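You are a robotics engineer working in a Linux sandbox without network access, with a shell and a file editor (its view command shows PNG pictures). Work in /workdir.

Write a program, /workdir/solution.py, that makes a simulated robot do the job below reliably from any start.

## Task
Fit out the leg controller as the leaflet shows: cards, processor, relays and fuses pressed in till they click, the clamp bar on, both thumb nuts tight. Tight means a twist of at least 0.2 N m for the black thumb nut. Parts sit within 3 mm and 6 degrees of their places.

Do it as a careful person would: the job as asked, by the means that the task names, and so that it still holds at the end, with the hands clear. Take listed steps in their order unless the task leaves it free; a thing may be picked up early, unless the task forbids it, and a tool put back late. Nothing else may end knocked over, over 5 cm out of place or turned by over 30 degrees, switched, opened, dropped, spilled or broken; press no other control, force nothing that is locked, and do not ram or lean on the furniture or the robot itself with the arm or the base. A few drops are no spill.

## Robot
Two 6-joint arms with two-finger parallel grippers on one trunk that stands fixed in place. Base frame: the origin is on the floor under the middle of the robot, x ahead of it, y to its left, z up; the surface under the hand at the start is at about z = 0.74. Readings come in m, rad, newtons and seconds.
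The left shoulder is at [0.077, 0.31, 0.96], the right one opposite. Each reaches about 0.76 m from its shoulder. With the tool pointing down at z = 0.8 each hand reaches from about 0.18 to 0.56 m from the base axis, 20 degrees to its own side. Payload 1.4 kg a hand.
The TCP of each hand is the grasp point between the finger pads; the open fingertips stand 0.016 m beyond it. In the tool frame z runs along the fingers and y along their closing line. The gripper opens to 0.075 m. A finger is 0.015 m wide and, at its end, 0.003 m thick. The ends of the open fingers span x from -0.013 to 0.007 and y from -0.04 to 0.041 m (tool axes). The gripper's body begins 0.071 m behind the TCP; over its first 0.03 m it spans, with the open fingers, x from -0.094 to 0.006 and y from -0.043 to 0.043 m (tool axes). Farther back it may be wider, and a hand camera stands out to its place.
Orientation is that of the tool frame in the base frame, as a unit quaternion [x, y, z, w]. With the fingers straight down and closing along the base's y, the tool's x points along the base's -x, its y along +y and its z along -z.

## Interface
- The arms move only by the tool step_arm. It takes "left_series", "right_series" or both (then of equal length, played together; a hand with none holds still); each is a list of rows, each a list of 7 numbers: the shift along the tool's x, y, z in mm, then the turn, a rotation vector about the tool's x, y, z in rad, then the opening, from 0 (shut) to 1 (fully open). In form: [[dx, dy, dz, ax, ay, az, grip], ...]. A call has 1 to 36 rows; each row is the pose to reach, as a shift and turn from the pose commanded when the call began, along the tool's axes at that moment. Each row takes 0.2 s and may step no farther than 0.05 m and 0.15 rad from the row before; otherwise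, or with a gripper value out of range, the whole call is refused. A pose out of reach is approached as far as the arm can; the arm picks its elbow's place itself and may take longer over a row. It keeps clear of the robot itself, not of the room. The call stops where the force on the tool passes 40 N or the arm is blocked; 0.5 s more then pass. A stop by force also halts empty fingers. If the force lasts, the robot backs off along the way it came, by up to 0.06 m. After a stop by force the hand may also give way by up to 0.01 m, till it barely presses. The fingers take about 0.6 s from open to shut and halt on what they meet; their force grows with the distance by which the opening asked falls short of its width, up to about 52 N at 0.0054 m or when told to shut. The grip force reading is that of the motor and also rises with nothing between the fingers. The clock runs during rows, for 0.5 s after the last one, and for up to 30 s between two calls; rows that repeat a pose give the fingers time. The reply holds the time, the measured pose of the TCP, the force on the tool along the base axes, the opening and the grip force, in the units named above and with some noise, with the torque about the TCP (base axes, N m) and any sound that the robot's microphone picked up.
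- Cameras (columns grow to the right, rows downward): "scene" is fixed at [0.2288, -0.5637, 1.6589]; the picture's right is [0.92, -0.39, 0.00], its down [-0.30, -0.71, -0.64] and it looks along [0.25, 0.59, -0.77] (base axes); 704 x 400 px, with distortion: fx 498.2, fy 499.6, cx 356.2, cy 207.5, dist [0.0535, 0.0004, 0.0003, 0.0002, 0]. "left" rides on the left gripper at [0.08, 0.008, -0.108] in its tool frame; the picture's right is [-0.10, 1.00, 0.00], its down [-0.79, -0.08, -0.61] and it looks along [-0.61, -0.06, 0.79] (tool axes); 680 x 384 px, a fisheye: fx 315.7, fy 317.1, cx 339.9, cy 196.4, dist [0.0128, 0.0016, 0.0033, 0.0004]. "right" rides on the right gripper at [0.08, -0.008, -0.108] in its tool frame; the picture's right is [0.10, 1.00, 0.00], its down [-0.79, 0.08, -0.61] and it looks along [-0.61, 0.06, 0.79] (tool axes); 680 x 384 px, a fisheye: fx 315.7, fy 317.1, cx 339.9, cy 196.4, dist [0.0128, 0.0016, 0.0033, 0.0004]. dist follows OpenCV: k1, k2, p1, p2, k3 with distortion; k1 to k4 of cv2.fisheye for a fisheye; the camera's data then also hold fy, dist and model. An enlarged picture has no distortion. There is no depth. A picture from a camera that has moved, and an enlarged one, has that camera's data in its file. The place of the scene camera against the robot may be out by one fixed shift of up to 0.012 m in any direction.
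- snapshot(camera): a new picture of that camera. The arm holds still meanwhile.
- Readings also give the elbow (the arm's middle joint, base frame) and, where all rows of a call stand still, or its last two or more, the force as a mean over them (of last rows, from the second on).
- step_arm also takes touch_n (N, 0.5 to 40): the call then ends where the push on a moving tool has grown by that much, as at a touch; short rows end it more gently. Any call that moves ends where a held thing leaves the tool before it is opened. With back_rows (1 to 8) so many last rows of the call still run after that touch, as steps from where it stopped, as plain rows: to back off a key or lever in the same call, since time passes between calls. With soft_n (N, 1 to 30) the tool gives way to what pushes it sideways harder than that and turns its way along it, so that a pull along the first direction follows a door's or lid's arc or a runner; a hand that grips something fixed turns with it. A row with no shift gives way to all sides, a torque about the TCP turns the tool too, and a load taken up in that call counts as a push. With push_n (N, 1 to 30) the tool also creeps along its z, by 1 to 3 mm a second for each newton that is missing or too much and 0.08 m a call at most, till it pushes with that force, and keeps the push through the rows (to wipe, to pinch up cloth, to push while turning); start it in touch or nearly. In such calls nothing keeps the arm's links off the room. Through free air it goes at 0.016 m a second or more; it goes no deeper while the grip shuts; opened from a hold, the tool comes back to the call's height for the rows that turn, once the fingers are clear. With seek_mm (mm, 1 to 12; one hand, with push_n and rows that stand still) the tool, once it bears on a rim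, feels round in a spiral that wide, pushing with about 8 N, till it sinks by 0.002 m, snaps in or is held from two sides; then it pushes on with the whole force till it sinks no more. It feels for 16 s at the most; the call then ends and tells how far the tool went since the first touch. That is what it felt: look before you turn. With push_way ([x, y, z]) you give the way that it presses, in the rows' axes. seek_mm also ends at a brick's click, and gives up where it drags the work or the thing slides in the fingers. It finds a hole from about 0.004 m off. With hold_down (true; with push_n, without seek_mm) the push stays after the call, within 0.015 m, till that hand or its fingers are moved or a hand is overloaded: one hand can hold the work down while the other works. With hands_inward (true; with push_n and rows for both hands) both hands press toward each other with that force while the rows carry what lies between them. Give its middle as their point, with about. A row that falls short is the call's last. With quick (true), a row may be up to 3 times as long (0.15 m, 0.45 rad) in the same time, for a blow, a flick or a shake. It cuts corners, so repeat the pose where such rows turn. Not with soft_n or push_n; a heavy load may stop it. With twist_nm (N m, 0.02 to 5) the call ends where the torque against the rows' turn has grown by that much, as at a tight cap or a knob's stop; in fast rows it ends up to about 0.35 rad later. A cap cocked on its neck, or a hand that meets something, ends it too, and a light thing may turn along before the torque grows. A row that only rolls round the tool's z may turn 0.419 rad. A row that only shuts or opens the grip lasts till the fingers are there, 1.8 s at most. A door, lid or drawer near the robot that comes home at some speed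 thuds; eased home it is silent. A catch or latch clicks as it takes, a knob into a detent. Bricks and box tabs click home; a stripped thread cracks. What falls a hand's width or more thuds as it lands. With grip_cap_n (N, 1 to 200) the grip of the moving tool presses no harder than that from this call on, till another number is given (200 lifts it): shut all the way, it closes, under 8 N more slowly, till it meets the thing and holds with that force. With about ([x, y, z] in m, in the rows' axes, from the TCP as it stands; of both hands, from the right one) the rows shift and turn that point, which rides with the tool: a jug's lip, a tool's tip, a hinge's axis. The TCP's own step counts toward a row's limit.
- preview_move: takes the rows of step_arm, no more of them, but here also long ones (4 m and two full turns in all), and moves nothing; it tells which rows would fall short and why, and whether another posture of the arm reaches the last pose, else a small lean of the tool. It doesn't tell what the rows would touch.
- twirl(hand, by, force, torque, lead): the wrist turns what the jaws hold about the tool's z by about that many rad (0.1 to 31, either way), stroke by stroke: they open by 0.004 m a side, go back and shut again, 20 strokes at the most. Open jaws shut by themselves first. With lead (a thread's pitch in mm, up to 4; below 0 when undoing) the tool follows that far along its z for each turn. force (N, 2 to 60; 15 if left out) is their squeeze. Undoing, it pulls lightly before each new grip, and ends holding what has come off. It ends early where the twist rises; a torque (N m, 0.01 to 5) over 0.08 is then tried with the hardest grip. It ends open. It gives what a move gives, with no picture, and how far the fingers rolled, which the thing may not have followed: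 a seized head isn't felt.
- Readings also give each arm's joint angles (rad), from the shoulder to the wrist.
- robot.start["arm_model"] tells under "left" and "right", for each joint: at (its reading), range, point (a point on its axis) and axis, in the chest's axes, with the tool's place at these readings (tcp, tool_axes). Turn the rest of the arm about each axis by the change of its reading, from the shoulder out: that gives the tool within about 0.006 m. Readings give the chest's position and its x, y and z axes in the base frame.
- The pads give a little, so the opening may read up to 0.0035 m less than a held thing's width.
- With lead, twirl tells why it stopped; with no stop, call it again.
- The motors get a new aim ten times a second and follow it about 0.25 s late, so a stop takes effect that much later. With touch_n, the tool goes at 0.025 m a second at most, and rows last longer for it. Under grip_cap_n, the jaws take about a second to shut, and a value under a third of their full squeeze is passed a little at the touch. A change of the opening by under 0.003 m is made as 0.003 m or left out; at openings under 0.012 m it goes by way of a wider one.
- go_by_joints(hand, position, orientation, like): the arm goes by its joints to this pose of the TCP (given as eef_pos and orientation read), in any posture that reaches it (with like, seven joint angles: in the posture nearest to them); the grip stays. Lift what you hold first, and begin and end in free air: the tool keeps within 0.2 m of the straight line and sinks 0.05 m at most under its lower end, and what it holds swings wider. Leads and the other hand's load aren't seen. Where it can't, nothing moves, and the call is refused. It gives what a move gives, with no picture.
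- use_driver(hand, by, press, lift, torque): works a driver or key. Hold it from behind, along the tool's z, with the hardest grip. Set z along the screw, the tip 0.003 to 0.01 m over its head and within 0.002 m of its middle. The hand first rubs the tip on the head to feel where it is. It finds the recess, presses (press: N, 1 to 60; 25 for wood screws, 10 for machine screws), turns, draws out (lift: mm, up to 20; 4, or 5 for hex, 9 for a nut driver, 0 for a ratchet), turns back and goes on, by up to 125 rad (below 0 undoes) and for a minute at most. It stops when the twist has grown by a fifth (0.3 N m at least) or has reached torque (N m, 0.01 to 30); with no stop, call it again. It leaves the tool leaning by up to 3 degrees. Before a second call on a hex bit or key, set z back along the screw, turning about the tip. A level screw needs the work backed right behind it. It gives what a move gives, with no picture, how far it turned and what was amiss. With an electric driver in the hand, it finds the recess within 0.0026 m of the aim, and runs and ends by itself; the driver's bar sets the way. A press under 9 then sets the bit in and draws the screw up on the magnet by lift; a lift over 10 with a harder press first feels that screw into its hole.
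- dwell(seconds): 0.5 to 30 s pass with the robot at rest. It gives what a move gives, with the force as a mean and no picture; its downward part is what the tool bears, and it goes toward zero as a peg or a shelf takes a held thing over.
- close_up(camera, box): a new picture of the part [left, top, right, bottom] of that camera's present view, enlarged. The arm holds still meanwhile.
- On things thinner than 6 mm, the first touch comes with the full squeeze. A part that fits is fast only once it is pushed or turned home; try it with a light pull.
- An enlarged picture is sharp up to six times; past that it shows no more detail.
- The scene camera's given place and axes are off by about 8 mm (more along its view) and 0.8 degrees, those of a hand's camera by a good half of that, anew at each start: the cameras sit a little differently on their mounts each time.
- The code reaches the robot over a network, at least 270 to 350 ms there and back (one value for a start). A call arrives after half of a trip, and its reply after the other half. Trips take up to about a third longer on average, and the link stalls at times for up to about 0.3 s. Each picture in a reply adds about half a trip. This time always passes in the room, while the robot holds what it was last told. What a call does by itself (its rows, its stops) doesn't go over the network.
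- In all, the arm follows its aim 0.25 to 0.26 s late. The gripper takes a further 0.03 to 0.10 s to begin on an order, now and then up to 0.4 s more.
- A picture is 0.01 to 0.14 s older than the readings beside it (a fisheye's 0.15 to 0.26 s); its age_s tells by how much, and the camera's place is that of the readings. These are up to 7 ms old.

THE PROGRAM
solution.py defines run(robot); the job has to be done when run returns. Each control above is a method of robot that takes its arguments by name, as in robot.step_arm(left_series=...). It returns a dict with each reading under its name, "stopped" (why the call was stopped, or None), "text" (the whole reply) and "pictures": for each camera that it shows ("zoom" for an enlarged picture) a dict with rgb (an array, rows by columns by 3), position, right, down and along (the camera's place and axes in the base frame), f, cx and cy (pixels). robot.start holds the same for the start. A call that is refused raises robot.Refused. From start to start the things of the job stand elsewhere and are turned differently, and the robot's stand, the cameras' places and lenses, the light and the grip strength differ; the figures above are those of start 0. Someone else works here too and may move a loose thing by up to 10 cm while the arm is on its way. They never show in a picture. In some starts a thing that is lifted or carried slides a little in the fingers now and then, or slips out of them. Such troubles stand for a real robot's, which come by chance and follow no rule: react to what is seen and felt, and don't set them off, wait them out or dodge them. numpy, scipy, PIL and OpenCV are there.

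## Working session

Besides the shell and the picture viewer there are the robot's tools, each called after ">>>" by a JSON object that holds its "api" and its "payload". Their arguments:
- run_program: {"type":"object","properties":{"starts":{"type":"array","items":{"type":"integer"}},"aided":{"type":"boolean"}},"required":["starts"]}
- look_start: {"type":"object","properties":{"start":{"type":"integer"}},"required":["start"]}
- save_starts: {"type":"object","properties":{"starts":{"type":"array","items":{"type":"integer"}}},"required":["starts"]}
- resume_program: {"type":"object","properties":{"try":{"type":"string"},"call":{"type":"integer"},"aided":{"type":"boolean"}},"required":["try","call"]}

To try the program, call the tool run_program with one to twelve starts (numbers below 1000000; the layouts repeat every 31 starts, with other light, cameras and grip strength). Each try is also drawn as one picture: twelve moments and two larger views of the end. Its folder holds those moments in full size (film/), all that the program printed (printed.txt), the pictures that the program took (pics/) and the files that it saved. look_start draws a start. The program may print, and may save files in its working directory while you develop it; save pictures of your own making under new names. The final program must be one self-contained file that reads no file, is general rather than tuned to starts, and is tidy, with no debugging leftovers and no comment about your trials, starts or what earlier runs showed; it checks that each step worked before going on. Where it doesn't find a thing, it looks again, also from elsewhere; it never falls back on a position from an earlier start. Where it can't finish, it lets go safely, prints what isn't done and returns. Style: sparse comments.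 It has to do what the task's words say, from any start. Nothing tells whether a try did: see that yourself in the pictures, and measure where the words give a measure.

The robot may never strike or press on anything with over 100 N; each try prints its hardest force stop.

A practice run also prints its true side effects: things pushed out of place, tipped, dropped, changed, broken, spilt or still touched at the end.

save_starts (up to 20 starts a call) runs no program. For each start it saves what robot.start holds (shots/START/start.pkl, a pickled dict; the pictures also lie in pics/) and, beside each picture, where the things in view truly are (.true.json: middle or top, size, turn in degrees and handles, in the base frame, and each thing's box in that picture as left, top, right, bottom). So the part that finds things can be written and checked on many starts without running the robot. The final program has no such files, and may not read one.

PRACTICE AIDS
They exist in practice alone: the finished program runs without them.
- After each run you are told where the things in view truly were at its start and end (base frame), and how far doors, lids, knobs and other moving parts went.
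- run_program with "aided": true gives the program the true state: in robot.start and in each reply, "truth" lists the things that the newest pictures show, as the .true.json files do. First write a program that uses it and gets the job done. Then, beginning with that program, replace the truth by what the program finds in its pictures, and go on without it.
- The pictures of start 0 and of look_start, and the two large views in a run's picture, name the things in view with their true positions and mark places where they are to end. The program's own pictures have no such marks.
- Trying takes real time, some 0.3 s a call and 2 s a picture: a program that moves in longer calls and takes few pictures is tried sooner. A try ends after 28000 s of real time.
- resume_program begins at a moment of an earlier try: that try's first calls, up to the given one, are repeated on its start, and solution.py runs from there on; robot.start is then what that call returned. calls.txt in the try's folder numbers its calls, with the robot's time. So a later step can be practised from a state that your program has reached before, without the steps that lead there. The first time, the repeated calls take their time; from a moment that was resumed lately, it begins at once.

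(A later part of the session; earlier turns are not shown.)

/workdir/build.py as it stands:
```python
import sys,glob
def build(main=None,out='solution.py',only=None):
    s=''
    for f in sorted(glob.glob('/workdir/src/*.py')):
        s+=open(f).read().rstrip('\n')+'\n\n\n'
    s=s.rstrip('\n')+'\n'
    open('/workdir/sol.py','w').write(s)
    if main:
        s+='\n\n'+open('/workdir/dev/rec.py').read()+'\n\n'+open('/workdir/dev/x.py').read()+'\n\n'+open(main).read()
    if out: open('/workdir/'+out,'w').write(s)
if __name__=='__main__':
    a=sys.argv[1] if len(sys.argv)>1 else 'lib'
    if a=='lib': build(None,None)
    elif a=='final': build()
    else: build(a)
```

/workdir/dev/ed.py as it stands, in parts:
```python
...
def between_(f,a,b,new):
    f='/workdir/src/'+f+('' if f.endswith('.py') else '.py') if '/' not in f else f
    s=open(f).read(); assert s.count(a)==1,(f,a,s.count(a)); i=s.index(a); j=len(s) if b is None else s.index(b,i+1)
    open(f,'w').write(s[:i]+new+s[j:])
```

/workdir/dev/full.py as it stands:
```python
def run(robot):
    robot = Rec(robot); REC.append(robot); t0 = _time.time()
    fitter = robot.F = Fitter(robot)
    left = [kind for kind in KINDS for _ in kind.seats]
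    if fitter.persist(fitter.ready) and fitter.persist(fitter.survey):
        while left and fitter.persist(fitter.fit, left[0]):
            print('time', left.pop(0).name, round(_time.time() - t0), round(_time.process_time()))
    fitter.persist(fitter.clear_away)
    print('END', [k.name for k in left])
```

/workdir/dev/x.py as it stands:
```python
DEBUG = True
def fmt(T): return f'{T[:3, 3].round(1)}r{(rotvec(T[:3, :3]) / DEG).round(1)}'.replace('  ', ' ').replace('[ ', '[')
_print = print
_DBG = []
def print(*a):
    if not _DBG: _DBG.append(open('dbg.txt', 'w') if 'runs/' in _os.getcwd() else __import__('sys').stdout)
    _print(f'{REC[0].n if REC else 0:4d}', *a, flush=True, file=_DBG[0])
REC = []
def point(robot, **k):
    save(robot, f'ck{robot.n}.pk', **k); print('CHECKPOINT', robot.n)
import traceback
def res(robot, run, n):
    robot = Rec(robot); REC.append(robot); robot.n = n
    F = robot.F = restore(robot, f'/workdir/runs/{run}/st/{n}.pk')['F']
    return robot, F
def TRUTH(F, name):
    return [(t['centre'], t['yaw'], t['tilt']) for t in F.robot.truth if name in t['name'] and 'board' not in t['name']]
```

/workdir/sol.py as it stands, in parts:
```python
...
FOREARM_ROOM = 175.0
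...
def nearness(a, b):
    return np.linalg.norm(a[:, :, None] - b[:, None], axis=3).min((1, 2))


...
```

```bash
cd /workdir; export OMP_NUM_THREADS=1 OPENBLAS_NUM_THREADS=1; python3 -m dev.w4; python3 -m dev.w3 054_start16:281 054_start23:678; python3 -m dev.w2 '054*'
```

```text
221
043_start9 590 [106.  56. 214. 250.] False
054_start23 186 [116.  61. 215. 172.] False
045_start9 622 [ 85.  66. 226. 232.] True
043_start20 189 [131.  71. 232. 248.] False
043_start20 129 [131.  72. 233. 251.] False
054_start7 409 [134.  73. 231. 235.] False
045_start14 631 [129.  86. 246. 259.] False
045_start6 356 [147.  87. 247. 232.] False
054_start22 256 [156.  91. 253. 261.] False
054_start23 716 [122.  93. 164. 171.] False
043_start14 646 [135.  94. 253. 267.] False
054_start23 694 [112.  94. 179. 179.] True
054_start23 702 [113.  94. 179. 179.] True
054_start24 240 [130.  94. 255. 268.] False
054_start23 678 [115.  95. 181. 181.] True
045_start9 636 [141.  96. 181. 201.] False
054_start23 686 [115.  96. 181. 181.] True
054_start19 391 [140.  98. 238. 238.] False
054_start23 371 [151.  98. 250. 281.] False
045_start10 342 [159.  99. 259. 238.] False
054_start13 327 [148. 100. 259. 306.] False
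045_start7 253 [146. 100. 241. 241.] False
054_start7 313 [147. 100. 242. 242.] False
045_start14 471 [159. 101. 248. 242.] False
054_start15 700 [148. 101. 254. 254.] False
043_start1 388 [149. 101. 238. 233.] False
054_start21 518 [158. 102. 262. 249.] False
054_start16 1023 [145. 103. 246. 246.] False
054_start15 442 [127. 104. 238. 233.] False
043_start14 214 [139. 105. 244. 230.] False
054_start16 311 [105. 121. 231. 167.] True
054_start16 281 [106. 119. 227. 166.] True
054_start11 446 [162. 106. 254. 254.] False
054_start16 292 [106. 119. 228. 167.] True
[('045_start9', 622, array([ 85.,  66., 226., 232.])), ('054_start16', 281, array([106., 119., 227., 166.])), ('054_start16', 292, array([106., 119., 228., 167.])), ('054_start16', 300, array([106., 120., 228., 167.])), ('054_start16', 311, array([105., 121., 231., 167.])), ('054_start16', 319, array([106., 120., 228., 167.])), ('054_start16', 327, array([107., 120., 228., 167.])), ('054_start16', 335, array([106., 120., 228., 167.])), ('054_start19', 546, array([235., 225., 369., 371.])), ('054_start23', 678, array([115.,  95., 181., 181.])), ('054_start23', 686, array([115.,  96., 181., 181.])), ('054_start23', 694, array([112.,  94., 179., 179.])), ('054_start23', 702, array([113.,  94., 179., 179.]))]
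[100.4  127.05 149.81 180.04]
054_start16:281
   (54, 'hand', 'hand', array([-91.,   0., -56.]), array([ 98.,  22., -92.]))
   (106, 'hand', 'fore', array([-94.,  48., -80.]), np.int64(10))
   (119, 'hand', 'wrist', array([-94.,  48., -66.]), np.int64(0))
   (146, 'hand', 'upper', array([ -67.,   23., -205.]), np.int64(13))
   left [-0.91  0.43  1.62  0.86  0.98  1.  ] [419.2  94.1 1001.3]r[117.7 93.9 81.2] [[140.0, 196.0, 1200.0], [289.0, 3.0, 1138.0], [299.0, -10.0, 1066.0]] [0.1401, 0.1968, 1.1999]
   right [0.42 1.02 1.11 0.46 0.95 0.56] [484.8 54.5 871.4]r[-12.2 154.3 90.3] [[284.0, -199.0, 1098.0], [502.0, -101.0, 1020.0], [538.0, -85.0, 957.0]] [0.284, -0.199, 1.0979]
054_start23:678
   (62, 'hand', 'hand', array([ -76.,    0., -161.]), array([-91.,   0., -56.]))
   (95, 'wrist', 'hand', np.int64(4), array([-91.,   0., -56.]))
   (115, 'fore', 'hand', np.int64(13), array([-94.,  21., -80.]))
   (157, 'hand', 'wrist', array([ -76.,    0., -205.]), np.int64(4))
   left [-0.86  0.73  1.4   0.75 -0.16  0.64] [361.6 -52.6 833.3]r[113.9 120.1 -15.7] [[188.0, 151.0, 1157.0], [344.0, -30.0, 1077.0], [356.0, -45.0, 1005.0]] [0.188, 0.1509, 1.1559]
   right [ 0.31  0.11  1.82  1.09  0.16 -1.22] [364.8 -217.6 946.9]r[-117.9 121.8  7.7] [[108.0, -285.0, 1222.0], [346.0, -209.0, 1192.0], [355.0, -206.0, 1118.0]] [0.108, -0.285, 1.2221]
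054_start16 281 step_arm  (row 20: the arm would meet the other arm; short by 0.018 m and 0.052 rad)|the left forearm leant on something, up to 8 N 
054_start16 282 step_arm the left forearm leant on something, up to 5 N 
054_start16 283 step_arm w 1 (row 1: the arm would meet the other arm; short by 0.003 m and 0.0 rad)|the left forearm leant on something, up to 5 N 
054_start16 284 step_arm the left forearm leant on something, up to 4 N 
054_start16 285 step_arm the left forearm leant on something, up to 4 N 
054_start16 287 go_by_joints the left forearm leant on something, up to 4 N 
054_start16 292 step_arm  (row 20: the arm would meet the other arm; short by 0.015 m and 0.052 rad)|the left forearm leant on something, up to 6 N 
054_start16 293 step_arm the left forearm leant on something, up to 5 N 
054_start16 294 step_arm the left forearm leant on something, up to 4 N 
054_start16 296 go_by_joints the right forearm leant on something, up to 4 N 
054_start16 300 step_arm  (row 20: the arm would meet the other arm; short by 0.015 m and 0.052 rad)|the left forearm leant on something, up to 6 N 
054_start16 301 step_arm the left forearm leant on something, up to 5 N 
054_start16 302 step_arm w 1 (row 1: the arm would meet the other arm; short by 0.003 m and 0.0 rad)|the right forearm leant on something, up to 5 N 
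054_start16 303 step_arm the left forearm leant on something, up to 4 N 
054_start16 304 step_arm the left forearm leant on something, up to 4 N 
054_start16 306 go_by_joints the left forearm leant on something, up to 4 N 
054_start16 311 step_arm  (row 20: the arm would meet the other arm; short by 0.014 m and 0.052 rad)|the left forearm leant on something, up to 9 N 
054_start16 319 step_arm  (row 20: the arm would meet the other arm; short by 0.015 m and 0.052 rad)|the left forearm leant on something, up to 8 N 
054_start16 327 step_arm  (row 20: the arm would meet the other arm; short by 0.015 m and 0.052 rad)|the left forearm leant on something, up to 7 N 
054_start16 328 step_arm the left forearm leant on something, up to 4 N 
054_start16 329 step_arm the left forearm leant on something, up to 4 N 
054_start16 335 step_arm  (row 20: the arm would meet the other arm; short by 0.018 m and 0.052 rad)|the left forearm leant on something, up to 5 N 
054_start16 336 step_arm the left forearm leant on something, up to 4 N 
054_start16 337 step_arm the left forearm leant on something, up to 4 N 
054_start16 338 go_by_joints the right forearm leant on something, up to 4 N 
054_start19 561 step_arm blocked (hand on the other arm); the commanded pose is now the measured one 
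054_start23 678 step_arm  (row 16: the arm would meet the other arm; short by 0.006 m and 0.035 rad) 
054_start23 686 step_arm  (row 16: the arm would meet the other arm; short by 0.004 m and 0.017 rad) 
054_start23 694 step_arm  (row 16: the arm would meet the other arm; short by 0.004 m and 0.017 rad) 
054_start23 704 step_arm w 1 (row 1: the arm would meet the other arm; short by 0.005 m and 0.0 rad) 
```

```bash
cd /workdir; export OMP_NUM_THREADS=1 OPENBLAS_NUM_THREADS=1; cat > dev/e1.py <<'E'
from dev.ed import *
between_('45_space','''    return np.min([nearness(links, other_links) - FOREARM_ROOM''','class Heights','''    plays = [nearness(links, other_links) - FOREARM_ROOM]
    for arm, hand in ((links, other_hands), (other_links, hands)):
        plays += [nearness(arm[:, :6], hand) - 100, nearness(arm[:, 6:], hand) - 50]
    return np.min(plays, axis=0)


''')
E
python3 -m dev.e1; python3 build.py dev/full.py
(python3 -m dev.hb '054_start1*' > tmp/o1 2>&1 &  python3 -m dev.hb '054_start[27]*' > tmp/o2 2>&1; wait); cat tmp/o1 tmp/o2
```

```text
054_start11 5.6>5.5 4.6>4.1 3.7>3.7 4.5>4.3 7.3>6.5 8.1>7.9 7.1>7.1 9
054_start13 7.9>7.9 4.6>4.6 3.3>3.3 4.6>4.6 4.0>4.0 3.9>3.9 5.8>5.8 8.1>8.1 6
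054_start15 7.2>7.2 3.5>3.5 4.0>3.9 5.7>5.9 7.4>7.5 9.0>8.8 10.3>10.3 18.9>10.3 13.1>12.8 6.5>6.5 3.4>3.4 8
054_start16 12.1>12.0 7.5>7.5 3.6>3.7 3.6>3.7 3.6>3.7 3.6>3.7 3.6>3.7 3.6>3.7 3.6>3.7 3.6>3.6 3.4>3.4 4.5>4.5 3.8>3.7 4.0>4.0 4.9>4.0 4.1>4.1 16
054_start17 3.5>3.5 3.3>3.3 3.4>3.4 3.6>3.6 3.6>3.6 3.6>3.6 3.9>3.9 5
054_start19 4.1>4.1 6.7>6.6 5.8>5.7 4.3>4.3 5.4>4.5 3
054_start21 4.1>4.1 9.8>9.9 4.7>4.7 9.5>9.5 3.8>4.2 3.6>3.6 4.3>4.4 9
054_start22 5.2>5.2 4.0>4.0 4.6>4.7 4.0>4.0 4.6>4.6 3.8>3.7 3.6>3.6 6
054_start23 4.5>4.4 7.3>11.9 6.7>6.7 4.1>4.1 4.6>4.3 4.1>3.9 4.0>4.0 5.0>6.6 5.0>6.6 5.0>6.6 5.0>6.6 6.1>6.6 5.2>5.2 11
054_start24 3.9>3.9 3.8>3.7 4.8>5.1 5.9>5.9 10.0>10.4 9.0>9.0 4
054_start25 7.7>7.7 5.8>5.3 6.9>6.9 4.0>4.0 5.5>5.5 3.6>3.6 5
054_start7 6.2>6.2 3.3>3.3 3.8>3.8 6.1>6.1 8.9>6.9 5.4>5.3 7.6>7.6 5
```

>>> {"api": "run_program", "payload": {"starts": [0,1,2,5,8,12,18,20,26,27,28,29], "aided": true}}

```text
start 0: the program ran to its end; ended at 2691 s after 1185 calls; force stops 0; side effects: none; picture: runs/055_start0/film.png
truly, at the start (base frame, m): leg controller chassis middle [0.47, 0.054, 0.785], turned 34.0 degrees; orange clamp bar middle [0.538, 0.33, 0.763], turned -90.0 degrees; purple motor card middle [0.472, 0.412, 0.775], turned -90.0 degrees; purple motor card middle [0.472, 0.356, 0.775], turned -90.0 degrees; purple motor card middle [0.503, 0.297, 0.765], turned 102.0 degrees; purple motor card middle [0.433, 0.219, 0.756], turned 62.0 degrees; yellow blade fuse middle [0.637, -0.267, 0.756], turned 0.0 degrees; green blade fuse middle [0.447, -0.171, 0.755], turned 55.0 degrees; orange blade fuse middle [0.599, -0.318, 0.755], turned 21.0 degrees; red blade fuse middle [0.508, -0.223, 0.755], turned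 148.0 degrees; blue power relay middle [0.409, -0.282, 0.751], turned 71.0 degrees; blue power relay middle [0.43, -0.372, 0.751], turned -57.0 degrees; red processor module middle [0.556, -0.156, 0.764], turned -90.0 degrees; black thumb nut middle [0.646, 0.341, 0.747], turned -87.0 degrees; black thumb nut middle [0.582, 0.403, 0.758], turned 71.0 degrees; motor card board middle [0.53, 0.33, 0.753], turned -90.0 degrees
truly, at the end (base frame, m): leg controller chassis middle [0.47, 0.054, 0.785], turned 34.0 degrees; orange clamp bar middle [0.447, 0.088, 0.814], turned 34.0 degrees; purple motor card middle [0.404, 0.06, 0.787], turned 34.0 degrees; purple motor card middle [0.434, 0.08, 0.787], turned 34.0 degrees; purple motor card middle [0.464, 0.1, 0.787], turned 34.0 degrees; purple motor card middle [0.494, 0.12, 0.787], turned 34.0 degrees; yellow blade fuse middle [0.406, -0.034, 0.78], turned 34.0 degrees; green blade fuse middle [0.428, -0.02, 0.78], turned 34.0 degrees; orange blade fuse middle [0.45, -0.006, 0.78], turned -146.0 degrees; red blade fuse middle [0.471, 0.009, 0.78], turned 34.0 degrees; blue power relay middle [0.575, 0.077, 0.781], turned 34.0 degrees; blue power relay middle [0.543, 0.056, 0.781], turned 34.0 degrees; red processor module middle [0.506, 0.032, 0.776], turned 34.0 degrees; black thumb nut middle [0.53, 0.144, 0.825], turned 147.0 degrees; black thumb nut middle [0.364, 0.033, 0.825], turned -17.0 degrees; motor card board middle [0.53, 0.33, 0.753], turned -90.0 degrees

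start 1: the program ran to its end; ended at 2719 s after 1212 calls; force stops 0; side effects: none; picture: runs/055_start1/film.png
truly, at the start (base frame, m): leg controller chassis middle [0.497, -0.07, 0.785], turned 3.0 degrees; orange clamp bar middle [0.548, 0.226, 0.763], turned -92.0 degrees; purple motor card middle [0.484, 0.31, 0.775], turned -92.0 degrees; purple motor card middle [0.482, 0.254, 0.775], turned -92.0 degrees; purple motor card middle [0.481, 0.198, 0.775], turned -92.0 degrees; purple motor card middle [0.457, 0.11, 0.756], turned 1.0 degrees; yellow blade fuse middle [0.562, -0.362, 0.755], turned 100.0 degrees; green blade fuse middle [0.484, -0.219, 0.755], turned -176.0 degrees; orange blade fuse middle [0.475, -0.445, 0.755], turned -76.0 degrees; red blade fuse middle [0.458, -0.273, 0.755], turned -108.0 degrees; blue power relay middle [0.609, -0.494, 0.754], turned -59.0 degrees; blue power relay middle [0.413, -0.437, 0.751], turned 7.0 degrees; red processor module middle [0.537, -0.205, 0.762], turned -174.0 degrees; black thumb nut middle [0.505, 0.361, 0.752], turned 149.0 degrees; black thumb nut middle [0.621, 0.248, 0.758], turned 126.0 degrees; fuse and relay board middle [0.53, -0.326, 0.753], turned -87.0 degrees
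truly, at the end (base frame, m): leg controller chassis middle [0.496, -0.069, 0.785], turned 4.0 degrees; orange clamp bar middle [0.494, -0.027, 0.814], turned -177.0 degrees; purple motor card middle [0.55, -0.024, 0.787], turned 4.0 degrees; purple motor card middle [0.478, -0.028, 0.787], turned 4.0 degrees; purple motor card middle [0.442, -0.03, 0.787], turned 4.0 degrees; purple motor card middle [0.514, -0.026, 0.787], turned 4.0 degrees; yellow blade fuse middle [0.397, -0.113, 0.78], turned -176.0 degrees; green blade fuse middle [0.423, -0.112, 0.78], turned -176.0 degrees; orange blade fuse middle [0.449, -0.11, 0.78], turned 4.0 degrees; red blade fuse middle [0.475, -0.108, 0.78], turned -176.0 degrees; blue power relay middle [0.598, -0.101, 0.781], turned 4.0 degrees; blue power relay middle [0.56, -0.103, 0.782], turned -176.0 degrees; red processor module middle [0.517, -0.106, 0.776], turned 4.0 degrees; black thumb nut middle [0.593, -0.021, 0.825], turned -29.0 degrees; black thumb nut middle [0.394, -0.034, 0.825], turned 95.0 degrees; fuse and relay board middle [0.53, -0.326, 0.753], turned -87.0 degrees

start 2: the program ran to its end; ended at 3012 s after 1364 calls; force stops 0; side effects: none; picture: runs/055_start2/film.png
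truly, at the start (base frame, m): leg controller chassis middle [0.51, -0.063, 0.785], turned -15.0 degrees; orange clamp bar middle [0.542, 0.23, 0.763], turned -90.0 degrees; purple motor card middle [0.476, 0.311, 0.775], turned -90.0 degrees; purple motor card middle [0.476, 0.255, 0.775], turned -90.0 degrees; purple motor card middle [0.476, 0.199, 0.775], turned -90.0 degrees; purple motor card middle [0.49, 0.107, 0.756], turned 18.0 degrees; yellow blade fuse middle [0.541, -0.466, 0.749], turned -103.0 degrees; green blade fuse middle [0.445, -0.207, 0.755], turned 122.0 degrees; orange blade fuse middle [0.403, -0.428, 0.744], turned -164.0 degrees; red blade fuse middle [0.485, -0.328, 0.755], turned 144.0 degrees; blue power relay middle [0.576, -0.363, 0.762], turned 116.0 degrees; blue power relay middle [0.499, -0.495, 0.754], turned -47.0 degrees; red processor module middle [0.502, -0.27, 0.763], turned -45.0 degrees; black thumb nut middle [0.592, 0.26, 0.758], turned -90.0 degrees; black thumb nut middle [0.605, 0.187, 0.758], turned -73.0 degrees; fuse and relay board middle [0.53, -0.33, 0.753], turned -90.0 degrees
truly, at the end (base frame, m): leg controller chassis middle [0.51, -0.063, 0.785], turned -15.0 degrees; orange clamp bar middle [0.522, -0.023, 0.814], turned -15.0 degrees; purple motor card middle [0.541, -0.028, 0.787], turned -15.0 degrees; purple motor card middle [0.507, -0.018, 0.787], turned -15.0 degrees; purple motor card middle [0.472, -0.009, 0.787], turned -15.0 degrees; purple motor card middle [0.576, -0.037, 0.787], turned -15.0 degrees; yellow blade fuse middle [0.402, -0.073, 0.78], turned 165.0 degrees; green blade fuse middle [0.427, -0.08, 0.78], turned -15.0 degrees; orange blade fuse middle [0.452, -0.087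, 0.781], turned -15.0 degrees; red blade fuse middle [0.477, -0.093, 0.78], turned -15.0 degrees; blue power relay middle [0.56, -0.116, 0.781], turned 165.0 degrees; blue power relay middle [0.597, -0.126, 0.782], turned 165.0 degrees; red processor module middle [0.518, -0.104, 0.776], turned -15.0 degrees; black thumb nut middle [0.425, 0.004, 0.825], turned -24.0 degrees; black thumb nut middle [0.618, -0.049, 0.825], turned 149.0 degrees; fuse and relay board middle [0.53, -0.33, 0.753], turned -90.0 degrees

start 5: the program ran to its end; ended at 2606 s after 1154 calls; force stops 0; side effects: none; picture: runs/055_start5/film.png
truly, at the start (base frame, m): leg controller chassis middle [0.509, 0.132, 0.785], turned -91.0 degrees; orange clamp bar middle [0.535, 0.428, 0.763], turned -90.0 degrees; purple motor card middle [0.47, 0.51, 0.775], turned -90.0 degrees; purple motor card middle [0.469, 0.454, 0.775], turned -90.0 degrees; purple motor card middle [0.469, 0.398, 0.775], turned -90.0 degrees; purple motor card middle [0.457, 0.298, 0.754], turned -79.0 degrees; yellow blade fuse middle [0.52, -0.273, 0.75], turned -82.0 degrees; green blade fuse middle [0.438, -0.072, 0.755], turned -169.0 degrees; orange blade fuse middle [0.562, -0.103, 0.755], turned 161.0 degrees; red blade fuse middle [0.468, -0.102, 0.768], turned -90.0 degrees; blue power relay middle [0.536, -0.171, 0.762], turned -162.0 degrees; blue power relay middle [0.436, -0.233, 0.762], turned -163.0 degrees; red processor module middle [0.555, -0.058, 0.764], turned -90.0 degrees; black thumb nut middle [0.585, 0.409, 0.758], turned -75.0 degrees; black thumb nut middle [0.595, 0.353, 0.758], turned -77.0 degrees; motor card board middle [0.527, 0.428, 0.753], turned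 -90.0 degrees
truly, at the end (base frame, m): leg controller chassis middle [0.508, 0.133, 0.785], turned -90.0 degrees; orange clamp bar middle [0.55, 0.132, 0.814], turned 90.0 degrees; purple motor card middle [0.55, 0.112, 0.787], turned -90.0 degrees; purple motor card middle [0.55, 0.184, 0.787], turned -90.0 degrees; purple motor card middle [0.55, 0.148, 0.787], turned -90.0 degrees; purple motor card middle [0.55, 0.076, 0.787], turned -90.0 degrees; yellow blade fuse middle [0.47, 0.235, 0.78], turned -90.0 degrees; green blade fuse middle [0.47, 0.209, 0.78], turned -90.0 degrees; orange blade fuse middle [0.47, 0.183, 0.78], turned -90.0 degrees; red blade fuse middle [0.47, 0.157, 0.78], turned -90.0 degrees; blue power relay middle [0.469, 0.071, 0.781], turned -90.0 degrees; blue power relay middle [0.469, 0.033, 0.781], turned 90.0 degrees; red processor module middle [0.47, 0.115, 0.777], turned -90.0 degrees; black thumb nut middle [0.55, 0.233, 0.825], turned -120.0 degrees; black thumb nut middle [0.549, 0.033, 0.825], turned 149.0 degrees; motor card board middle [0.527, 0.428, 0.753], turned -90.0 degrees

start 8: the program ran to its end; ended at 2880 s after 1309 calls; force stops 0; side effects: none; picture: runs/055_start8/film.png
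truly, at the start (base frame, m): leg controller chassis middle [0.511, 0.059, 0.785], turned 160.0 degrees; orange clamp bar middle [0.523, 0.33, 0.763], turned -83.0 degrees; purple motor card middle [0.447, 0.403, 0.775], turned -83.0 degrees; purple motor card middle [0.454, 0.347, 0.775], turned -83.0 degrees; purple motor card middle [0.501, 0.274, 0.764], turned -173.0 degrees; purple motor card middle [0.467, 0.236, 0.775], turned -83.0 degrees; yellow blade fuse middle [0.462, -0.382, 0.744], turned -46.0 degrees; green blade fuse middle [0.51, -0.137, 0.755], turned 35.0 degrees; orange blade fuse middle [0.635, -0.369, 0.744], turned -165.0 degrees; red blade fuse middle [0.559, -0.092, 0.75], turned 89.0 degrees; blue power relay middle [0.516, -0.255, 0.762], turned -19.0 degrees; blue power relay middle [0.597, -0.094, 0.758], turned 90.0 degrees; red processor module middle [0.555, -0.158, 0.764], turned -90.0 degrees; black thumb nut middle [0.413, 0.464, 0.753], turned 18.0 degrees; black thumb nut middle [0.567, 0.318, 0.758], turned 3.0 degrees; motor card board middle [0.514, 0.329, 0.753], turned -83.0 degrees
truly, at the end (base frame, m): leg controller chassis middle [0.51, 0.059, 0.785], turned 160.0 degrees; orange clamp bar middle [0.496, 0.019, 0.814], turned -20.0 degrees; purple motor card middle [0.51, 0.014, 0.787], turned 160.0 degrees; purple motor card middle [0.477, 0.026, 0.787], turned 160.0 degrees; purple motor card middle [0.544, 0.002, 0.787], turned 160.0 degrees; purple motor card middle [0.443, 0.039, 0.787], turned 160.0 degrees; yellow blade fuse middle [0.619, 0.06, 0.78], turned -20.0 degrees; green blade fuse middle [0.595, 0.068, 0.78], turned -20.0 degrees; orange blade fuse middle [0.57, 0.077, 0.78], turned -20.0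 degrees; red blade fuse middle [0.546, 0.086, 0.78], turned -20.0 degrees; blue power relay middle [0.465, 0.116, 0.781], turned 160.0 degrees; blue power relay middle [0.429, 0.129, 0.781], turned -20.0 degrees; red processor module middle [0.506, 0.101, 0.776], turned 160.0 degrees; black thumb nut middle [0.59, -0.015, 0.825], turned -106.0 degrees; black thumb nut middle [0.402, 0.054, 0.825], turned -165.0 degrees; motor card board middle [0.514, 0.329, 0.753], turned -83.0 degrees

start 12: the program ran to its end; ended at 2806 s after 1232 calls; force stops 0; side effects: none; picture: runs/055_start12/film.png
truly, at the start (base frame, m): leg controller chassis middle [0.534, 0.089, 0.785], turned 81.0 degrees; orange clamp bar middle [0.534, 0.382, 0.763], turned -90.0 degrees; purple motor card middle [0.468, 0.463, 0.775], turned -90.0 degrees; purple motor card middle [0.468, 0.407, 0.775], turned -90.0 degrees; purple motor card middle [0.398, 0.395, 0.749], turned 129.0 degrees; purple motor card middle [0.485, 0.297, 0.766], turned 88.0 degrees; yellow blade fuse middle [0.583, -0.148, 0.755], turned 48.0 degrees; green blade fuse middle [0.433, -0.085, 0.755], turned -117.0 degrees; orange blade fuse middle [0.507, -0.295, 0.755], turned -5.0 degrees; red blade fuse middle [0.47, -0.125, 0.755], turned -43.0 degrees; blue power relay middle [0.534, -0.217, 0.762], turned -51.0 degrees; blue power relay middle [0.594, -0.208, 0.762], turned 109.0 degrees; red processor module middle [0.555, -0.108, 0.764], turned -90.0 degrees; black thumb nut middle [0.595, 0.267, 0.758], turned 44.0 degrees; black thumb nut middle [0.593, 0.52, 0.753], turned 3.0 degrees; motor card board middle [0.526, 0.382, 0.753], turned -90.0 degrees
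truly, at the end (base frame, m): leg controller chassis middle [0.533, 0.09, 0.785], turned 81.0 degrees; orange clamp bar middle [0.491, 0.096, 0.814], turned 81.0 degrees; purple motor card middle [0.5, 0.152, 0.787], turned 81.0 degrees; purple motor card middle [0.489, 0.081, 0.787], turned 81.0 degrees; purple motor card middle [0.494, 0.116, 0.787], turned 81.0 degrees; purple motor card middle [0.484, 0.045, 0.787], turned 81.0 degrees; yellow blade fuse middle [0.555, -0.017, 0.78], turned -99.0 degrees; green blade fuse middle [0.559, 0.009, 0.78], turned 81.0 degrees; orange blade fuse middle [0.563, 0.034, 0.78], turned -99.0 degrees; red blade fuse middle [0.567, 0.06, 0.78], turned -99.0 degrees; blue power relay middle [0.586, 0.183, 0.781], turned -99.0 degrees; blue power relay middle [0.58, 0.145, 0.782], turned -99.0 degrees; red processor module middle [0.573, 0.102, 0.776], turned 81.0 degrees; black thumb nut middle [0.507, 0.195, 0.825], turned -99.0 degrees; black thumb nut middle [0.476, -0.003, 0.825], turned 61.0 degrees; motor card board middle [0.526, 0.382, 0.753], turned -90.0 degrees

start 18: the program ran to its end; ended at 2538 s after 1136 calls; force stops 0; side effects: none; picture: runs/055_start18/film.png
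truly, at the start (base frame, m): leg controller chassis middle [0.52, 0.05, 0.785], turned -90.0 degrees; orange clamp bar middle [0.538, 0.33, 0.763], turned -90.0 degrees; purple motor card middle [0.472, 0.411, 0.775], turned -90.0 degrees; purple motor card middle [0.472, 0.355, 0.775], turned -90.0 degrees; purple motor card middle [0.472, 0.299, 0.775], turned -90.0 degrees; purple motor card middle [0.49, 0.206, 0.754], turned -81.0 degrees; yellow blade fuse middle [0.526, -0.346, 0.755], turned -5.0 degrees; green blade fuse middle [0.44, -0.111, 0.755], turned 158.0 degrees; orange blade fuse middle [0.606, -0.226, 0.755], turned 12.0 degrees; red blade fuse middle [0.435, -0.178, 0.755], turned 118.0 degrees; blue power relay middle [0.589, -0.345, 0.762], turned -83.0 degrees; blue power relay middle [0.564, -0.277, 0.762], turned 1.0 degrees; red processor module middle [0.491, -0.088, 0.753], turned 80.0 degrees; black thumb nut middle [0.42, 0.449, 0.749], turned 160.0 degrees; black thumb nut middle [0.592, 0.247, 0.758], turned -105.0 degrees; motor card board middle [0.53, 0.33, 0.753], turned -90.0 degrees
truly, at the end (base frame, m): leg controller chassis middle [0.519, 0.049, 0.785], turned -90.0 degrees; orange clamp bar middle [0.561, 0.049, 0.814], turned 90.0 degrees; purple motor card middle [0.561, 0.101, 0.787], turned -90.0 degrees; purple motor card middle [0.561, 0.065, 0.787], turned -90.0 degrees; purple motor card middle [0.561, 0.029, 0.787], turned -90.0 degrees; purple motor card middle [0.56, -0.007, 0.787], turned -90.0 degrees; yellow blade fuse middle [0.481, 0.152, 0.78], turned -90.0 degrees; green blade fuse middle [0.481, 0.126, 0.78], turned -90.0 degrees; orange blade fuse middle [0.481, 0.1, 0.78], turned -90.0 degrees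; red blade fuse middle [0.481, 0.074, 0.78], turned 90.0 degrees; blue power relay middle [0.48, -0.012, 0.781], turned -90.0 degrees; blue power relay middle [0.48, -0.05, 0.781], turned -90.0 degrees; red processor module middle [0.481, 0.032, 0.776], turned -90.0 degrees; black thumb nut middle [0.56, -0.051, 0.825], turned -38.0 degrees; black thumb nut middle [0.562, 0.149, 0.825], turned -165.0 degrees; motor card board middle [0.53, 0.33, 0.753], turned -90.0 degrees

start 20: the program ran to its end; ended at 2313 s after 1133 calls; force stops 0; side effects: none; picture: runs/055_start20/film.png
truly, at the start (base frame, m): leg controller chassis middle [0.507, -0.076, 0.785], turned 170.0 degrees; orange clamp bar middle [0.551, 0.228, 0.763], turned -80.0 degrees; purple motor card middle [0.472, 0.297, 0.775], turned -80.0 degrees; purple motor card middle [0.482, 0.242, 0.775], turned -80.0 degrees; purple motor card middle [0.503, 0.211, 0.774], turned -49.0 degrees; purple motor card middle [0.5, 0.132, 0.775], turned -80.0 degrees; yellow blade fuse middle [0.563, -0.204, 0.755], turned 123.0 degrees; green blade fuse middle [0.513, -0.322, 0.755], turned 8.0 degrees; orange blade fuse middle [0.394, -0.236, 0.744], turned -177.0 degrees; red blade fuse middle [0.445, -0.266, 0.755], turned 84.0 degrees; blue power relay middle [0.437, -0.452, 0.762], turned -115.0 degrees; blue power relay middle [0.609, -0.472, 0.751], turned 10.0 degrees; red processor module middle [0.544, -0.249, 0.764], turned -88.0 degrees; black thumb nut middle [0.602, 0.277, 0.758], turned -27.0 degrees; black thumb nut middle [0.626, 0.119, 0.758], turned 171.0 degrees; fuse and relay board middle [0.522, -0.322, 0.753], turned -88.0 degrees
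truly, at the end (base frame, m): leg controller chassis middle [0.507, -0.076, 0.785], turned 170.0 degrees; orange clamp bar middle [0.551, 0.228, 0.763], turned -81.0 degrees; purple motor card middle [0.551, -0.126, 0.787], turned 170.0 degrees; purple motor card middle [0.515, -0.12, 0.787], turned 170.0 degrees; purple motor card middle [0.48, -0.114, 0.787], turned 170.0 degrees; purple motor card middle [0.445, -0.108, 0.787], turned 170.0 degrees; yellow blade fuse middle [0.356, 0.121, 0.755], turned -180.0 degrees; green blade fuse middle [0.588, -0.052, 0.78], turned -10.0 degrees; orange blade fuse middle [0.563, -0.047, 0.78], turned -10.0 degrees; red blade fuse middle [0.537, -0.043, 0.78], turned -10.0 degrees; blue power relay middle [0.415, -0.022, 0.781], turned 170.0 degrees; blue power relay middle [0.452, -0.029, 0.781], turned -10.0 degrees; red processor module middle [0.496, -0.036, 0.776], turned 170.0 degrees; black thumb nut middle [0.602, 0.277, 0.758], turned -27.0 degrees; black thumb nut middle [0.626, 0.119, 0.758], turned 171.0 degrees; fuse and relay board middle [0.522, -0.323, 0.753], turned -88.0 degrees

start 26: the program ran to its end; ended at 2428 s after 1102 calls; force stops 0; side effects: none; picture: runs/055_start26/film.png
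truly, at the start (base frame, m): leg controller chassis middle [0.52, 0.061, 0.785], turned -93.0 degrees; orange clamp bar middle [0.538, 0.33, 0.763], turned -90.0 degrees; purple motor card middle [0.472, 0.412, 0.775], turned -90.0 degrees; purple motor card middle [0.472, 0.356, 0.775], turned -90.0 degrees; purple motor card middle [0.472, 0.3, 0.775], turned -90.0 degrees; purple motor card middle [0.461, 0.208, 0.758], turned 90.0 degrees; yellow blade fuse middle [0.41, -0.218, 0.756], turned 178.0 degrees; green blade fuse middle [0.468, -0.146, 0.768], turned -90.0 degrees; orange blade fuse middle [0.572, -0.194, 0.755], turned 49.0 degrees; red blade fuse middle [0.483, -0.078, 0.744], turned 112.0 degrees; blue power relay middle [0.437, -0.33, 0.762], turned -179.0 degrees; blue power relay middle [0.574, -0.379, 0.751], turned -172.0 degrees; red processor module middle [0.555, -0.158, 0.764], turned -90.0 degrees; black thumb nut middle [0.594, 0.218, 0.758], turned -141.0 degrees; black thumb nut middle [0.609, 0.469, 0.753], turned -176.0 degrees; fuse and relay board middle [0.53, -0.23, 0.753], turned -90.0 degrees
truly, at the end (base frame, m): leg controller chassis middle [0.521, 0.06, 0.785], turned -93.0 degrees; orange clamp bar middle [0.563, 0.058, 0.814], turned 87.0 degrees; purple motor card middle [0.563, 0.074, 0.787], turned -93.0 degrees; purple motor card middle [0.561, 0.038, 0.787], turned -93.0 degrees; purple motor card middle [0.565, 0.109, 0.787], turned -93.0 degrees; purple motor card middle [0.559, 0.002, 0.787], turned -93.0 degrees; yellow blade fuse middle [0.488, 0.164, 0.78], turned -93.0 degrees; green blade fuse middle [0.486, 0.138, 0.78], turned -93.0 degrees; orange blade fuse middle [0.485, 0.112, 0.78], turned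 87.0 degrees; red blade fuse middle [0.484, 0.086, 0.78], turned 87.0 degrees; blue power relay middle [0.479, 0.0, 0.781], turned -93.0 degrees; blue power relay middle [0.477, -0.038, 0.781], turned -93.0 degrees; red processor module middle [0.482, 0.044, 0.776], turned -93.0 degrees; black thumb nut middle [0.568, 0.158, 0.825], turned 157.0 degrees; black thumb nut middle [0.557, -0.042, 0.825], turned 121.0 degrees; motor card board middle [0.53, 0.33, 0.753], turned -90.0 degrees

start 27: the program ran to its end; ended at 2799 s after 1226 calls; force stops 0; side effects: none; picture: runs/055_start27/film.png
truly, at the start (base frame, m): leg controller chassis middle [0.474, 0.111, 0.785], turned 159.0 degrees; orange clamp bar middle [0.54, 0.389, 0.763], turned -80.0 degrees; purple motor card middle [0.46, 0.457, 0.775], turned -80.0 degrees; purple motor card middle [0.47, 0.403, 0.775], turned -79.0 degrees; purple motor card middle [0.489, 0.381, 0.762], turned -79.0 degrees; purple motor card middle [0.49, 0.292, 0.775], turned -80.0 degrees; yellow blade fuse middle [0.461, -0.289, 0.755], turned 148.0 degrees; green blade fuse middle [0.547, -0.039, 0.749], turned 135.0 degrees; orange blade fuse middle [0.413, -0.174, 0.756], turned -167.0 degrees; red blade fuse middle [0.497, -0.127, 0.755], turned 127.0 degrees; blue power relay middle [0.591, -0.194, 0.762], turned 176.0 degrees; blue power relay middle [0.511, -0.303, 0.762], turned -94.0 degrees; red processor module middle [0.486, -0.026, 0.753], turned -113.0 degrees; black thumb nut middle [0.431, 0.505, 0.751], turned 126.0 degrees; black thumb nut middle [0.621, 0.284, 0.758], turned 159.0 degrees; motor card board middle [0.532, 0.387, 0.753], turned -80.0 degrees
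truly, at the end (base frame, m): leg controller chassis middle [0.474, 0.111, 0.785], turned 159.0 degrees; orange clamp bar middle [0.459, 0.072, 0.814], turned -21.0 degrees; purple motor card middle [0.44, 0.08, 0.787], turned 159.0 degrees; purple motor card middle [0.473, 0.067, 0.787], turned 159.0 degrees; purple motor card middle [0.507, 0.054, 0.787], turned 159.0 degrees; purple motor card middle [0.406, 0.093, 0.787], turned 159.0 degrees; yellow blade fuse middle [0.583, 0.11, 0.78], turned 159.0 degrees; green blade fuse middle [0.559, 0.119, 0.78], turned 159.0 degrees; orange blade fuse middle [0.534, 0.128, 0.78], turned 159.0 degrees; red blade fuse middle [0.51, 0.138, 0.78], turned -21.0 degrees; blue power relay middle [0.395, 0.183, 0.781], turned -21.0 degrees; blue power relay middle [0.43, 0.17, 0.781], turned -21.0 degrees; red processor module middle [0.471, 0.153, 0.776], turned 159.0 degrees; black thumb nut middle [0.366, 0.109, 0.825], turned -1.0 degrees; black thumb nut middle [0.552, 0.036, 0.825], turned 83.0 degrees; motor card board middle [0.532, 0.387, 0.753], turned -79.0 degrees

start 28: the program ran to its end; ended at 2858 s after 1302 calls; force stops 0; side effects: none; picture: runs/055_start28/film.png
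truly, at the start (base frame, m): leg controller chassis middle [0.52, 0.05, 0.785], turned -90.0 degrees; orange clamp bar middle [0.538, 0.33, 0.763], turned -90.0 degrees; purple motor card middle [0.472, 0.412, 0.775], turned -90.0 degrees; purple motor card middle [0.472, 0.356, 0.775], turned -90.0 degrees; purple motor card middle [0.472, 0.3, 0.775], turned -90.0 degrees; purple motor card middle [0.483, 0.197, 0.752], turned -89.0 degrees; yellow blade fuse middle [0.397, -0.321, 0.744], turned -164.0 degrees; green blade fuse middle [0.455, -0.098, 0.749], turned 88.0 degrees; orange blade fuse middle [0.488, -0.286, 0.755], turned 171.0 degrees; red blade fuse middle [0.492, -0.223, 0.755], turned 47.0 degrees; blue power relay middle [0.587, -0.368, 0.755], turned -101.0 degrees; blue power relay middle [0.581, -0.281, 0.762], turned 119.0 degrees; red processor module middle [0.517, -0.095, 0.756], turned 77.0 degrees; black thumb nut middle [0.58, 0.435, 0.758], turned -54.0 degrees; black thumb nut middle [0.586, 0.211, 0.758], turned 52.0 degrees; motor card board middle [0.53, 0.33, 0.753], turned -90.0 degrees
truly, at the end (base frame, m): leg controller chassis middle [0.52, 0.05, 0.785], turned -90.0 degrees; orange clamp bar middle [0.562, 0.049, 0.814], turned -90.0 degrees; purple motor card middle [0.562, 0.065, 0.787], turned -90.0 degrees; purple motor card middle [0.562, 0.029, 0.787], turned -90.0 degrees; purple motor card middle [0.562, 0.101, 0.787], turned -90.0 degrees; purple motor card middle [0.562, -0.007, 0.787], turned -90.0 degrees; yellow blade fuse middle [0.482, 0.152, 0.78], turned -90.0 degrees; green blade fuse middle [0.482, 0.126, 0.78], turned -90.0 degrees; orange blade fuse middle [0.482, 0.1, 0.78], turned 90.0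 degrees; red blade fuse middle [0.482, 0.074, 0.78], turned -90.0 degrees; blue power relay middle [0.481, -0.05, 0.781], turned 90.0 degrees; blue power relay middle [0.482, -0.012, 0.781], turned -90.0 degrees; red processor module middle [0.482, 0.032, 0.776], turned -90.0 degrees; black thumb nut middle [0.562, 0.15, 0.825], turned 90.0 degrees; black thumb nut middle [0.562, -0.05, 0.825], turned -133.0 degrees; motor card board middle [0.528, 0.331, 0.753], turned -90.0 degrees

start 29: the program ran to its end; ended at 3201 s after 1419 calls; force stops 0; side effects: none; picture: runs/055_start29/film.png
truly, at the start (base frame, m): leg controller chassis middle [0.521, 0.049, 0.785], turned 79.0 degrees; orange clamp bar middle [0.588, 0.33, 0.763], turned -90.0 degrees; purple motor card middle [0.522, 0.412, 0.775], turned -90.0 degrees; purple motor card middle [0.522, 0.356, 0.775], turned -90.0 degrees; purple motor card middle [0.463, 0.316, 0.75], turned -180.0 degrees; purple motor card middle [0.463, 0.27, 0.752], turned 174.0 degrees; yellow blade fuse middle [0.544, -0.361, 0.752], turned -90.0 degrees; green blade fuse middle [0.545, -0.229, 0.755], turned 108.0 degrees; orange blade fuse middle [0.591, -0.269, 0.755], turned 48.0 degrees; red blade fuse middle [0.479, -0.129, 0.755], turned 165.0 degrees; blue power relay middle [0.616, -0.117, 0.762], turned 92.0 degrees; blue power relay middle [0.62, -0.358, 0.762], turned -84.0 degrees; red processor module middle [0.605, -0.158, 0.764], turned -90.0 degrees; black thumb nut middle [0.502, 0.452, 0.758], turned -63.0 degrees; black thumb nut middle [0.628, 0.229, 0.758], turned -30.0 degrees; motor card board middle [0.58, 0.33, 0.753], turned -90.0 degrees
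truly, at the end (base frame, m): leg controller chassis middle [0.52, 0.049, 0.785], turned 79.0 degrees; orange clamp bar middle [0.478, 0.056, 0.814], turned 79.0 degrees; purple motor card middle [0.489, 0.113, 0.787], turned 79.0 degrees; purple motor card middle [0.482, 0.077, 0.787], turned 79.0 degrees; purple motor card middle [0.469, 0.007, 0.787], turned 79.0 degrees; purple motor card middle [0.475, 0.042, 0.787], turned 79.0 degrees; yellow blade fuse middle [0.538, -0.058, 0.78], turned 79.0 degrees; green blade fuse middle [0.543, -0.032, 0.78], turned 79.0 degrees; orange blade fuse middle [0.547, -0.007, 0.78], turned -101.0 degrees; red blade fuse middle [0.552, 0.019, 0.78], turned -101.0 degrees; blue power relay middle [0.575, 0.141, 0.781], turned 79.0 degrees; blue power relay middle [0.568, 0.103, 0.781], turned 79.0 degrees; red processor module middle [0.56, 0.06, 0.776], turned 79.0 degrees; black thumb nut middle [0.497, 0.155, 0.825], turned 53.0 degrees; black thumb nut middle [0.46, -0.041, 0.825], turned -170.0 degrees; motor card board middle [0.58, 0.33, 0.753], turned -90.0 degrees
```

```bash
cd /workdir; dev/sm 055 22 | grep -v twists
```

```text
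== 055_start0: 73 114 262 338 431 494 550 606 667 721 758 798 966 1184  2268s
 143 TROUBLE Trouble the fingers did not get round the motor card 
1185 END []
== 055_start1: 74 131 172 225 263 301 378 498 556 631 686 730 920 1211  2189s
1212 END []
== 055_start12: 73 110 167 243 336 398 455 512 572 672 753 831 1008 1231  2309s
 773 TROUBLE Trouble the left arm was stopped in row 13 (left hand): the held thing left the tool; the commanded pose is now the measured one 
 775 TROUBLE Lost the clamp bar has left the fingers 
 789 TROUBLE Trouble the left arm has no free way 
1022 TROUBLE Trouble the fingers did not get round the thumb nut 
1232 END []
== 055_start18: 71 110 149 209 266 342 382 457 517 576 633 686 868 1135  2152s
 887 TROUBLE Awkward the thumb nut is held awkwardly 
1136 END []
== 055_start2: 72 110 145 209 248 326 367 424 517 575 628 668 998 1363  2456s
 256 TROUBLE Lost the relay is not where it was 
 752 TROUBLE Trouble the thumb nut does not go onto its stud 
 822 TROUBLE Trouble the thumb nut does not go onto its stud 
1364 END []
== 055_start20: 74 130 207 245 285 360 435 490 563 640  1084s
 375 TROUBLE Trouble the fingers did not get round the relay 
 658 TROUBLE Awkward the yellow fuse is held awkwardly 
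 690 TROUBLE Awkward the yellow fuse is held awkwardly 
 716 TROUBLE Awkward the yellow fuse is held awkwardly 
 743 TROUBLE Awkward the yellow fuse is held awkwardly 
 771 TROUBLE Awkward the yellow fuse is held awkwardly 
 797 TROUBLE Awkward the yellow fuse is held awkwardly 
 825 TROUBLE Awkward the yellow fuse is held awkwardly 
 851 TROUBLE Awkward the yellow fuse is held awkwardly 
 879 TROUBLE Awkward the yellow fuse is held awkwardly 
 905 TROUBLE Awkward the yellow fuse is held awkwardly 
 931 TROUBLE Awkward the yellow fuse is held awkwardly 
 960 TROUBLE Awkward the yellow fuse is held awkwardly 
 986 TROUBLE Awkward the yellow fuse is held awkwardly 
1015 TROUBLE Awkward the yellow fuse is held awkwardly 
1041 TROUBLE Trouble the fingers missed the yellow fuse 
1064 TROUBLE Awkward the yellow fuse is held awkwardly 
1093 TROUBLE Awkward the yellow fuse is held awkwardly 
1122 TROUBLE Awkward the yellow fuse is held awkwardly 
1122 Giving up: the yellow fuse is held awkwardly
1133 END ['yellow fuse', 'clamp bar', 'thumb nut', 'thumb nut']
== 055_start26: 72 110 148 204 248 326 384 442 499 566 627 671 861 1101  1904s
 516 TROUBLE Trouble the fingers did not get round the green fuse 
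 879 TROUBLE Awkward the thumb nut is held awkwardly 
1102 END []
== 055_start27: 69 105 167 225 281 340 399 458 558 640 805 842 1040 1225  2229s
 519 TROUBLE Trouble the orange fuse is not home 
 676 TROUBLE Trouble the fingers do not lie flat on the yellow fuse 
 694 TROUBLE Trouble the fingers do not lie flat on the yellow fuse 
 714 TROUBLE Trouble the fingers do not lie flat on the yellow fuse 
 734 TROUBLE Trouble the fingers do not lie flat on the yellow fuse 
1226 END []
== 055_start28: 72 108 143 202 279 338 396 455 514 572 654 833 1034 1301  2410s
 670 TROUBLE Trouble the left arm was stopped in row 9 (left hand): the held thing left the tool; the commanded pose is now the measured one 
 672 TROUBLE Lost the clamp bar has left the fingers 
 792 TROUBLE Trouble the clamp bar does not go over the studs 
1053 TROUBLE Awkward the thumb nut is held awkwardly 
1302 END []
== 055_start29: 71 109 178 236 330 388 449 505 564 621 732 1052 1235 1418  2449s
 113 TROUBLE Lost the motor card is not where it was 
 637 TROUBLE Trouble the fingers did not get round the yellow fuse 
 674 TROUBLE Trouble the fingers did not get round the yellow fuse 
 691 TROUBLE Trouble the fingers did not get round the yellow fuse 
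 758 TROUBLE Lost the clamp bar is not where it was 
 784 TROUBLE Trouble the fingers missed the clamp bar 
 819 TROUBLE Lost the clamp bar is not where it was 
 887 TROUBLE Trouble no clamp bar was found 
 979 TROUBLE Lost the clamp bar is not where it was 
1419 END []
== 055_start5: 76 135 173 230 271 329 407 453 529 592 672 711 900 1153  2138s
1154 END []
== 055_start8: 74 112 149 205 299 357 415 532 652 710 786 824 997 1308  2321s
 586 TROUBLE Trouble the fingers do not lie flat on the orange fuse 
 607 TROUBLE Trouble the fingers do not lie flat on the orange fuse 
1309 END []
```

```bash
cd /workdir; W=170 dev/lg 055_start27 640 760; echo; W=170 dev/lg 055_start8 565 625
```

```text
 640 time green fuse 1150 91
 645 inspect yellow fuse 0.63 0.56 [452.8 -286.5 756.3]r[107.5 -30.2 110.2] 1 [ 0. -0.9 -0.7]
 645 plan yellow fuse 14.7 ('right', '[15.6 0. 5. ]r[90. -0. -155.9]', 28.8, '[456.7 -288.7 772. ]r[40.9 143.6 -12.3]')
 655 miss [-0.6 0.1 0.4]
 656 shut 28.2 28.8
 658 lifted [ 0.25 -0.09 -1.3 ]
 659 bring right inf 8.0 ('[-11.1 0. 29.7]r[0. 150. 0.]', '[339.7 -19.8 860.4]r[-51.5 -23. -70.3]')
 673 miss [-0.1 0.4 0.7]
 674 shut 34.0 28.8
 676 TROUBLE Trouble the fingers do not lie flat on the yellow fuse 
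 679 pushed? 0.43 0.43 [ 0.9 -1.2 -0.1]
 679 bring right inf 10.0 ('[-11.1 0. 29.7]r[0. 150. 0.]', '[339.7 -19.8 860.4]r[-51.5 -23. -70.3]')
 691 miss [ 0.7 0.4 -0.1]
 692 shut 33.8 28.8
 694 TROUBLE Trouble the fingers do not lie flat on the yellow fuse 
 697 pushed? 0.43 0.44 [ 0.3 0.4 -0. ]
 697 bring right inf 12.0 ('[-11.1 0. 29.7]r[0. 150. 0.]', '[339.7 -19.8 860.4]r[-51.5 -23. -70.3]')
 711 miss [ 1.2 1.2 -0.4]
 712 shut 31.0 28.8
 714 TROUBLE Trouble the fingers do not lie flat on the yellow fuse 
 717 pushed? 0.43 0.43 [ 0.1 0.1 -0.2]
 717 bring right inf 14.0 ('[-11.1 0. 29.7]r[0. 150. 0.]', '[339.7 -19.8 860.4]r[-51.5 -23. -70.3]')
 731 miss [-0.3 1.2 -0.6]
 732 shut 31.0 28.8
 734 TROUBLE Trouble the fingers do not lie flat on the yellow fuse 
 749 inspect yellow fuse 0.72 0.61 [358.2 -368.4 744.9]r[67.4 68.7 -70.8] 2 [-1.4 1.9 -0.3]
 749 plan yellow fuse 7.7 ('right', '[-14.7 0. -1.4]r[0. 60. 0.]', 28.8, '[358.4 -366.5 759.1]r[109.3 109.9 -32.2]')
 759 miss [-0.6 1.4 -0.7]
 760 shut 27.7 28.8

 567 miss [ 0.3 -0.3 -0.5]
 568 shut 27.8 28.8
 570 lifted [-0.02 -0.29 -0.92]
 571 bring right inf 5.9 ('[8.5 0. 31.2]r[173.9 0. -46.6]', '[337.3 -16.8 855. ]r[-20. 46.4 93.6]')
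 583 miss [-0.4 0.7 0.7]
 584 shut 33.0 28.8
 586 TROUBLE Trouble the fingers do not lie flat on the orange fuse 
 589 bring right inf 7.6 ('[0.1 0. 22.3]r[0. 150. 0.]', '[397.3 73.2 855. ]r[-52.8 28.9 62.9]')
 604 miss [ 1.8 0.4 -0.1]
 605 shut 30.7 28.8
 607 TROUBLE Trouble the fingers do not lie flat on the orange fuse 
 612 bring right inf 7.9 ('[8.5 0. 31.2]r[173.9 0. -46.6]', '[337.3 -16.8 855. ]r[-20. 46.4 93.6]')
 625 miss [-0.3 -0.1 0.3]
```

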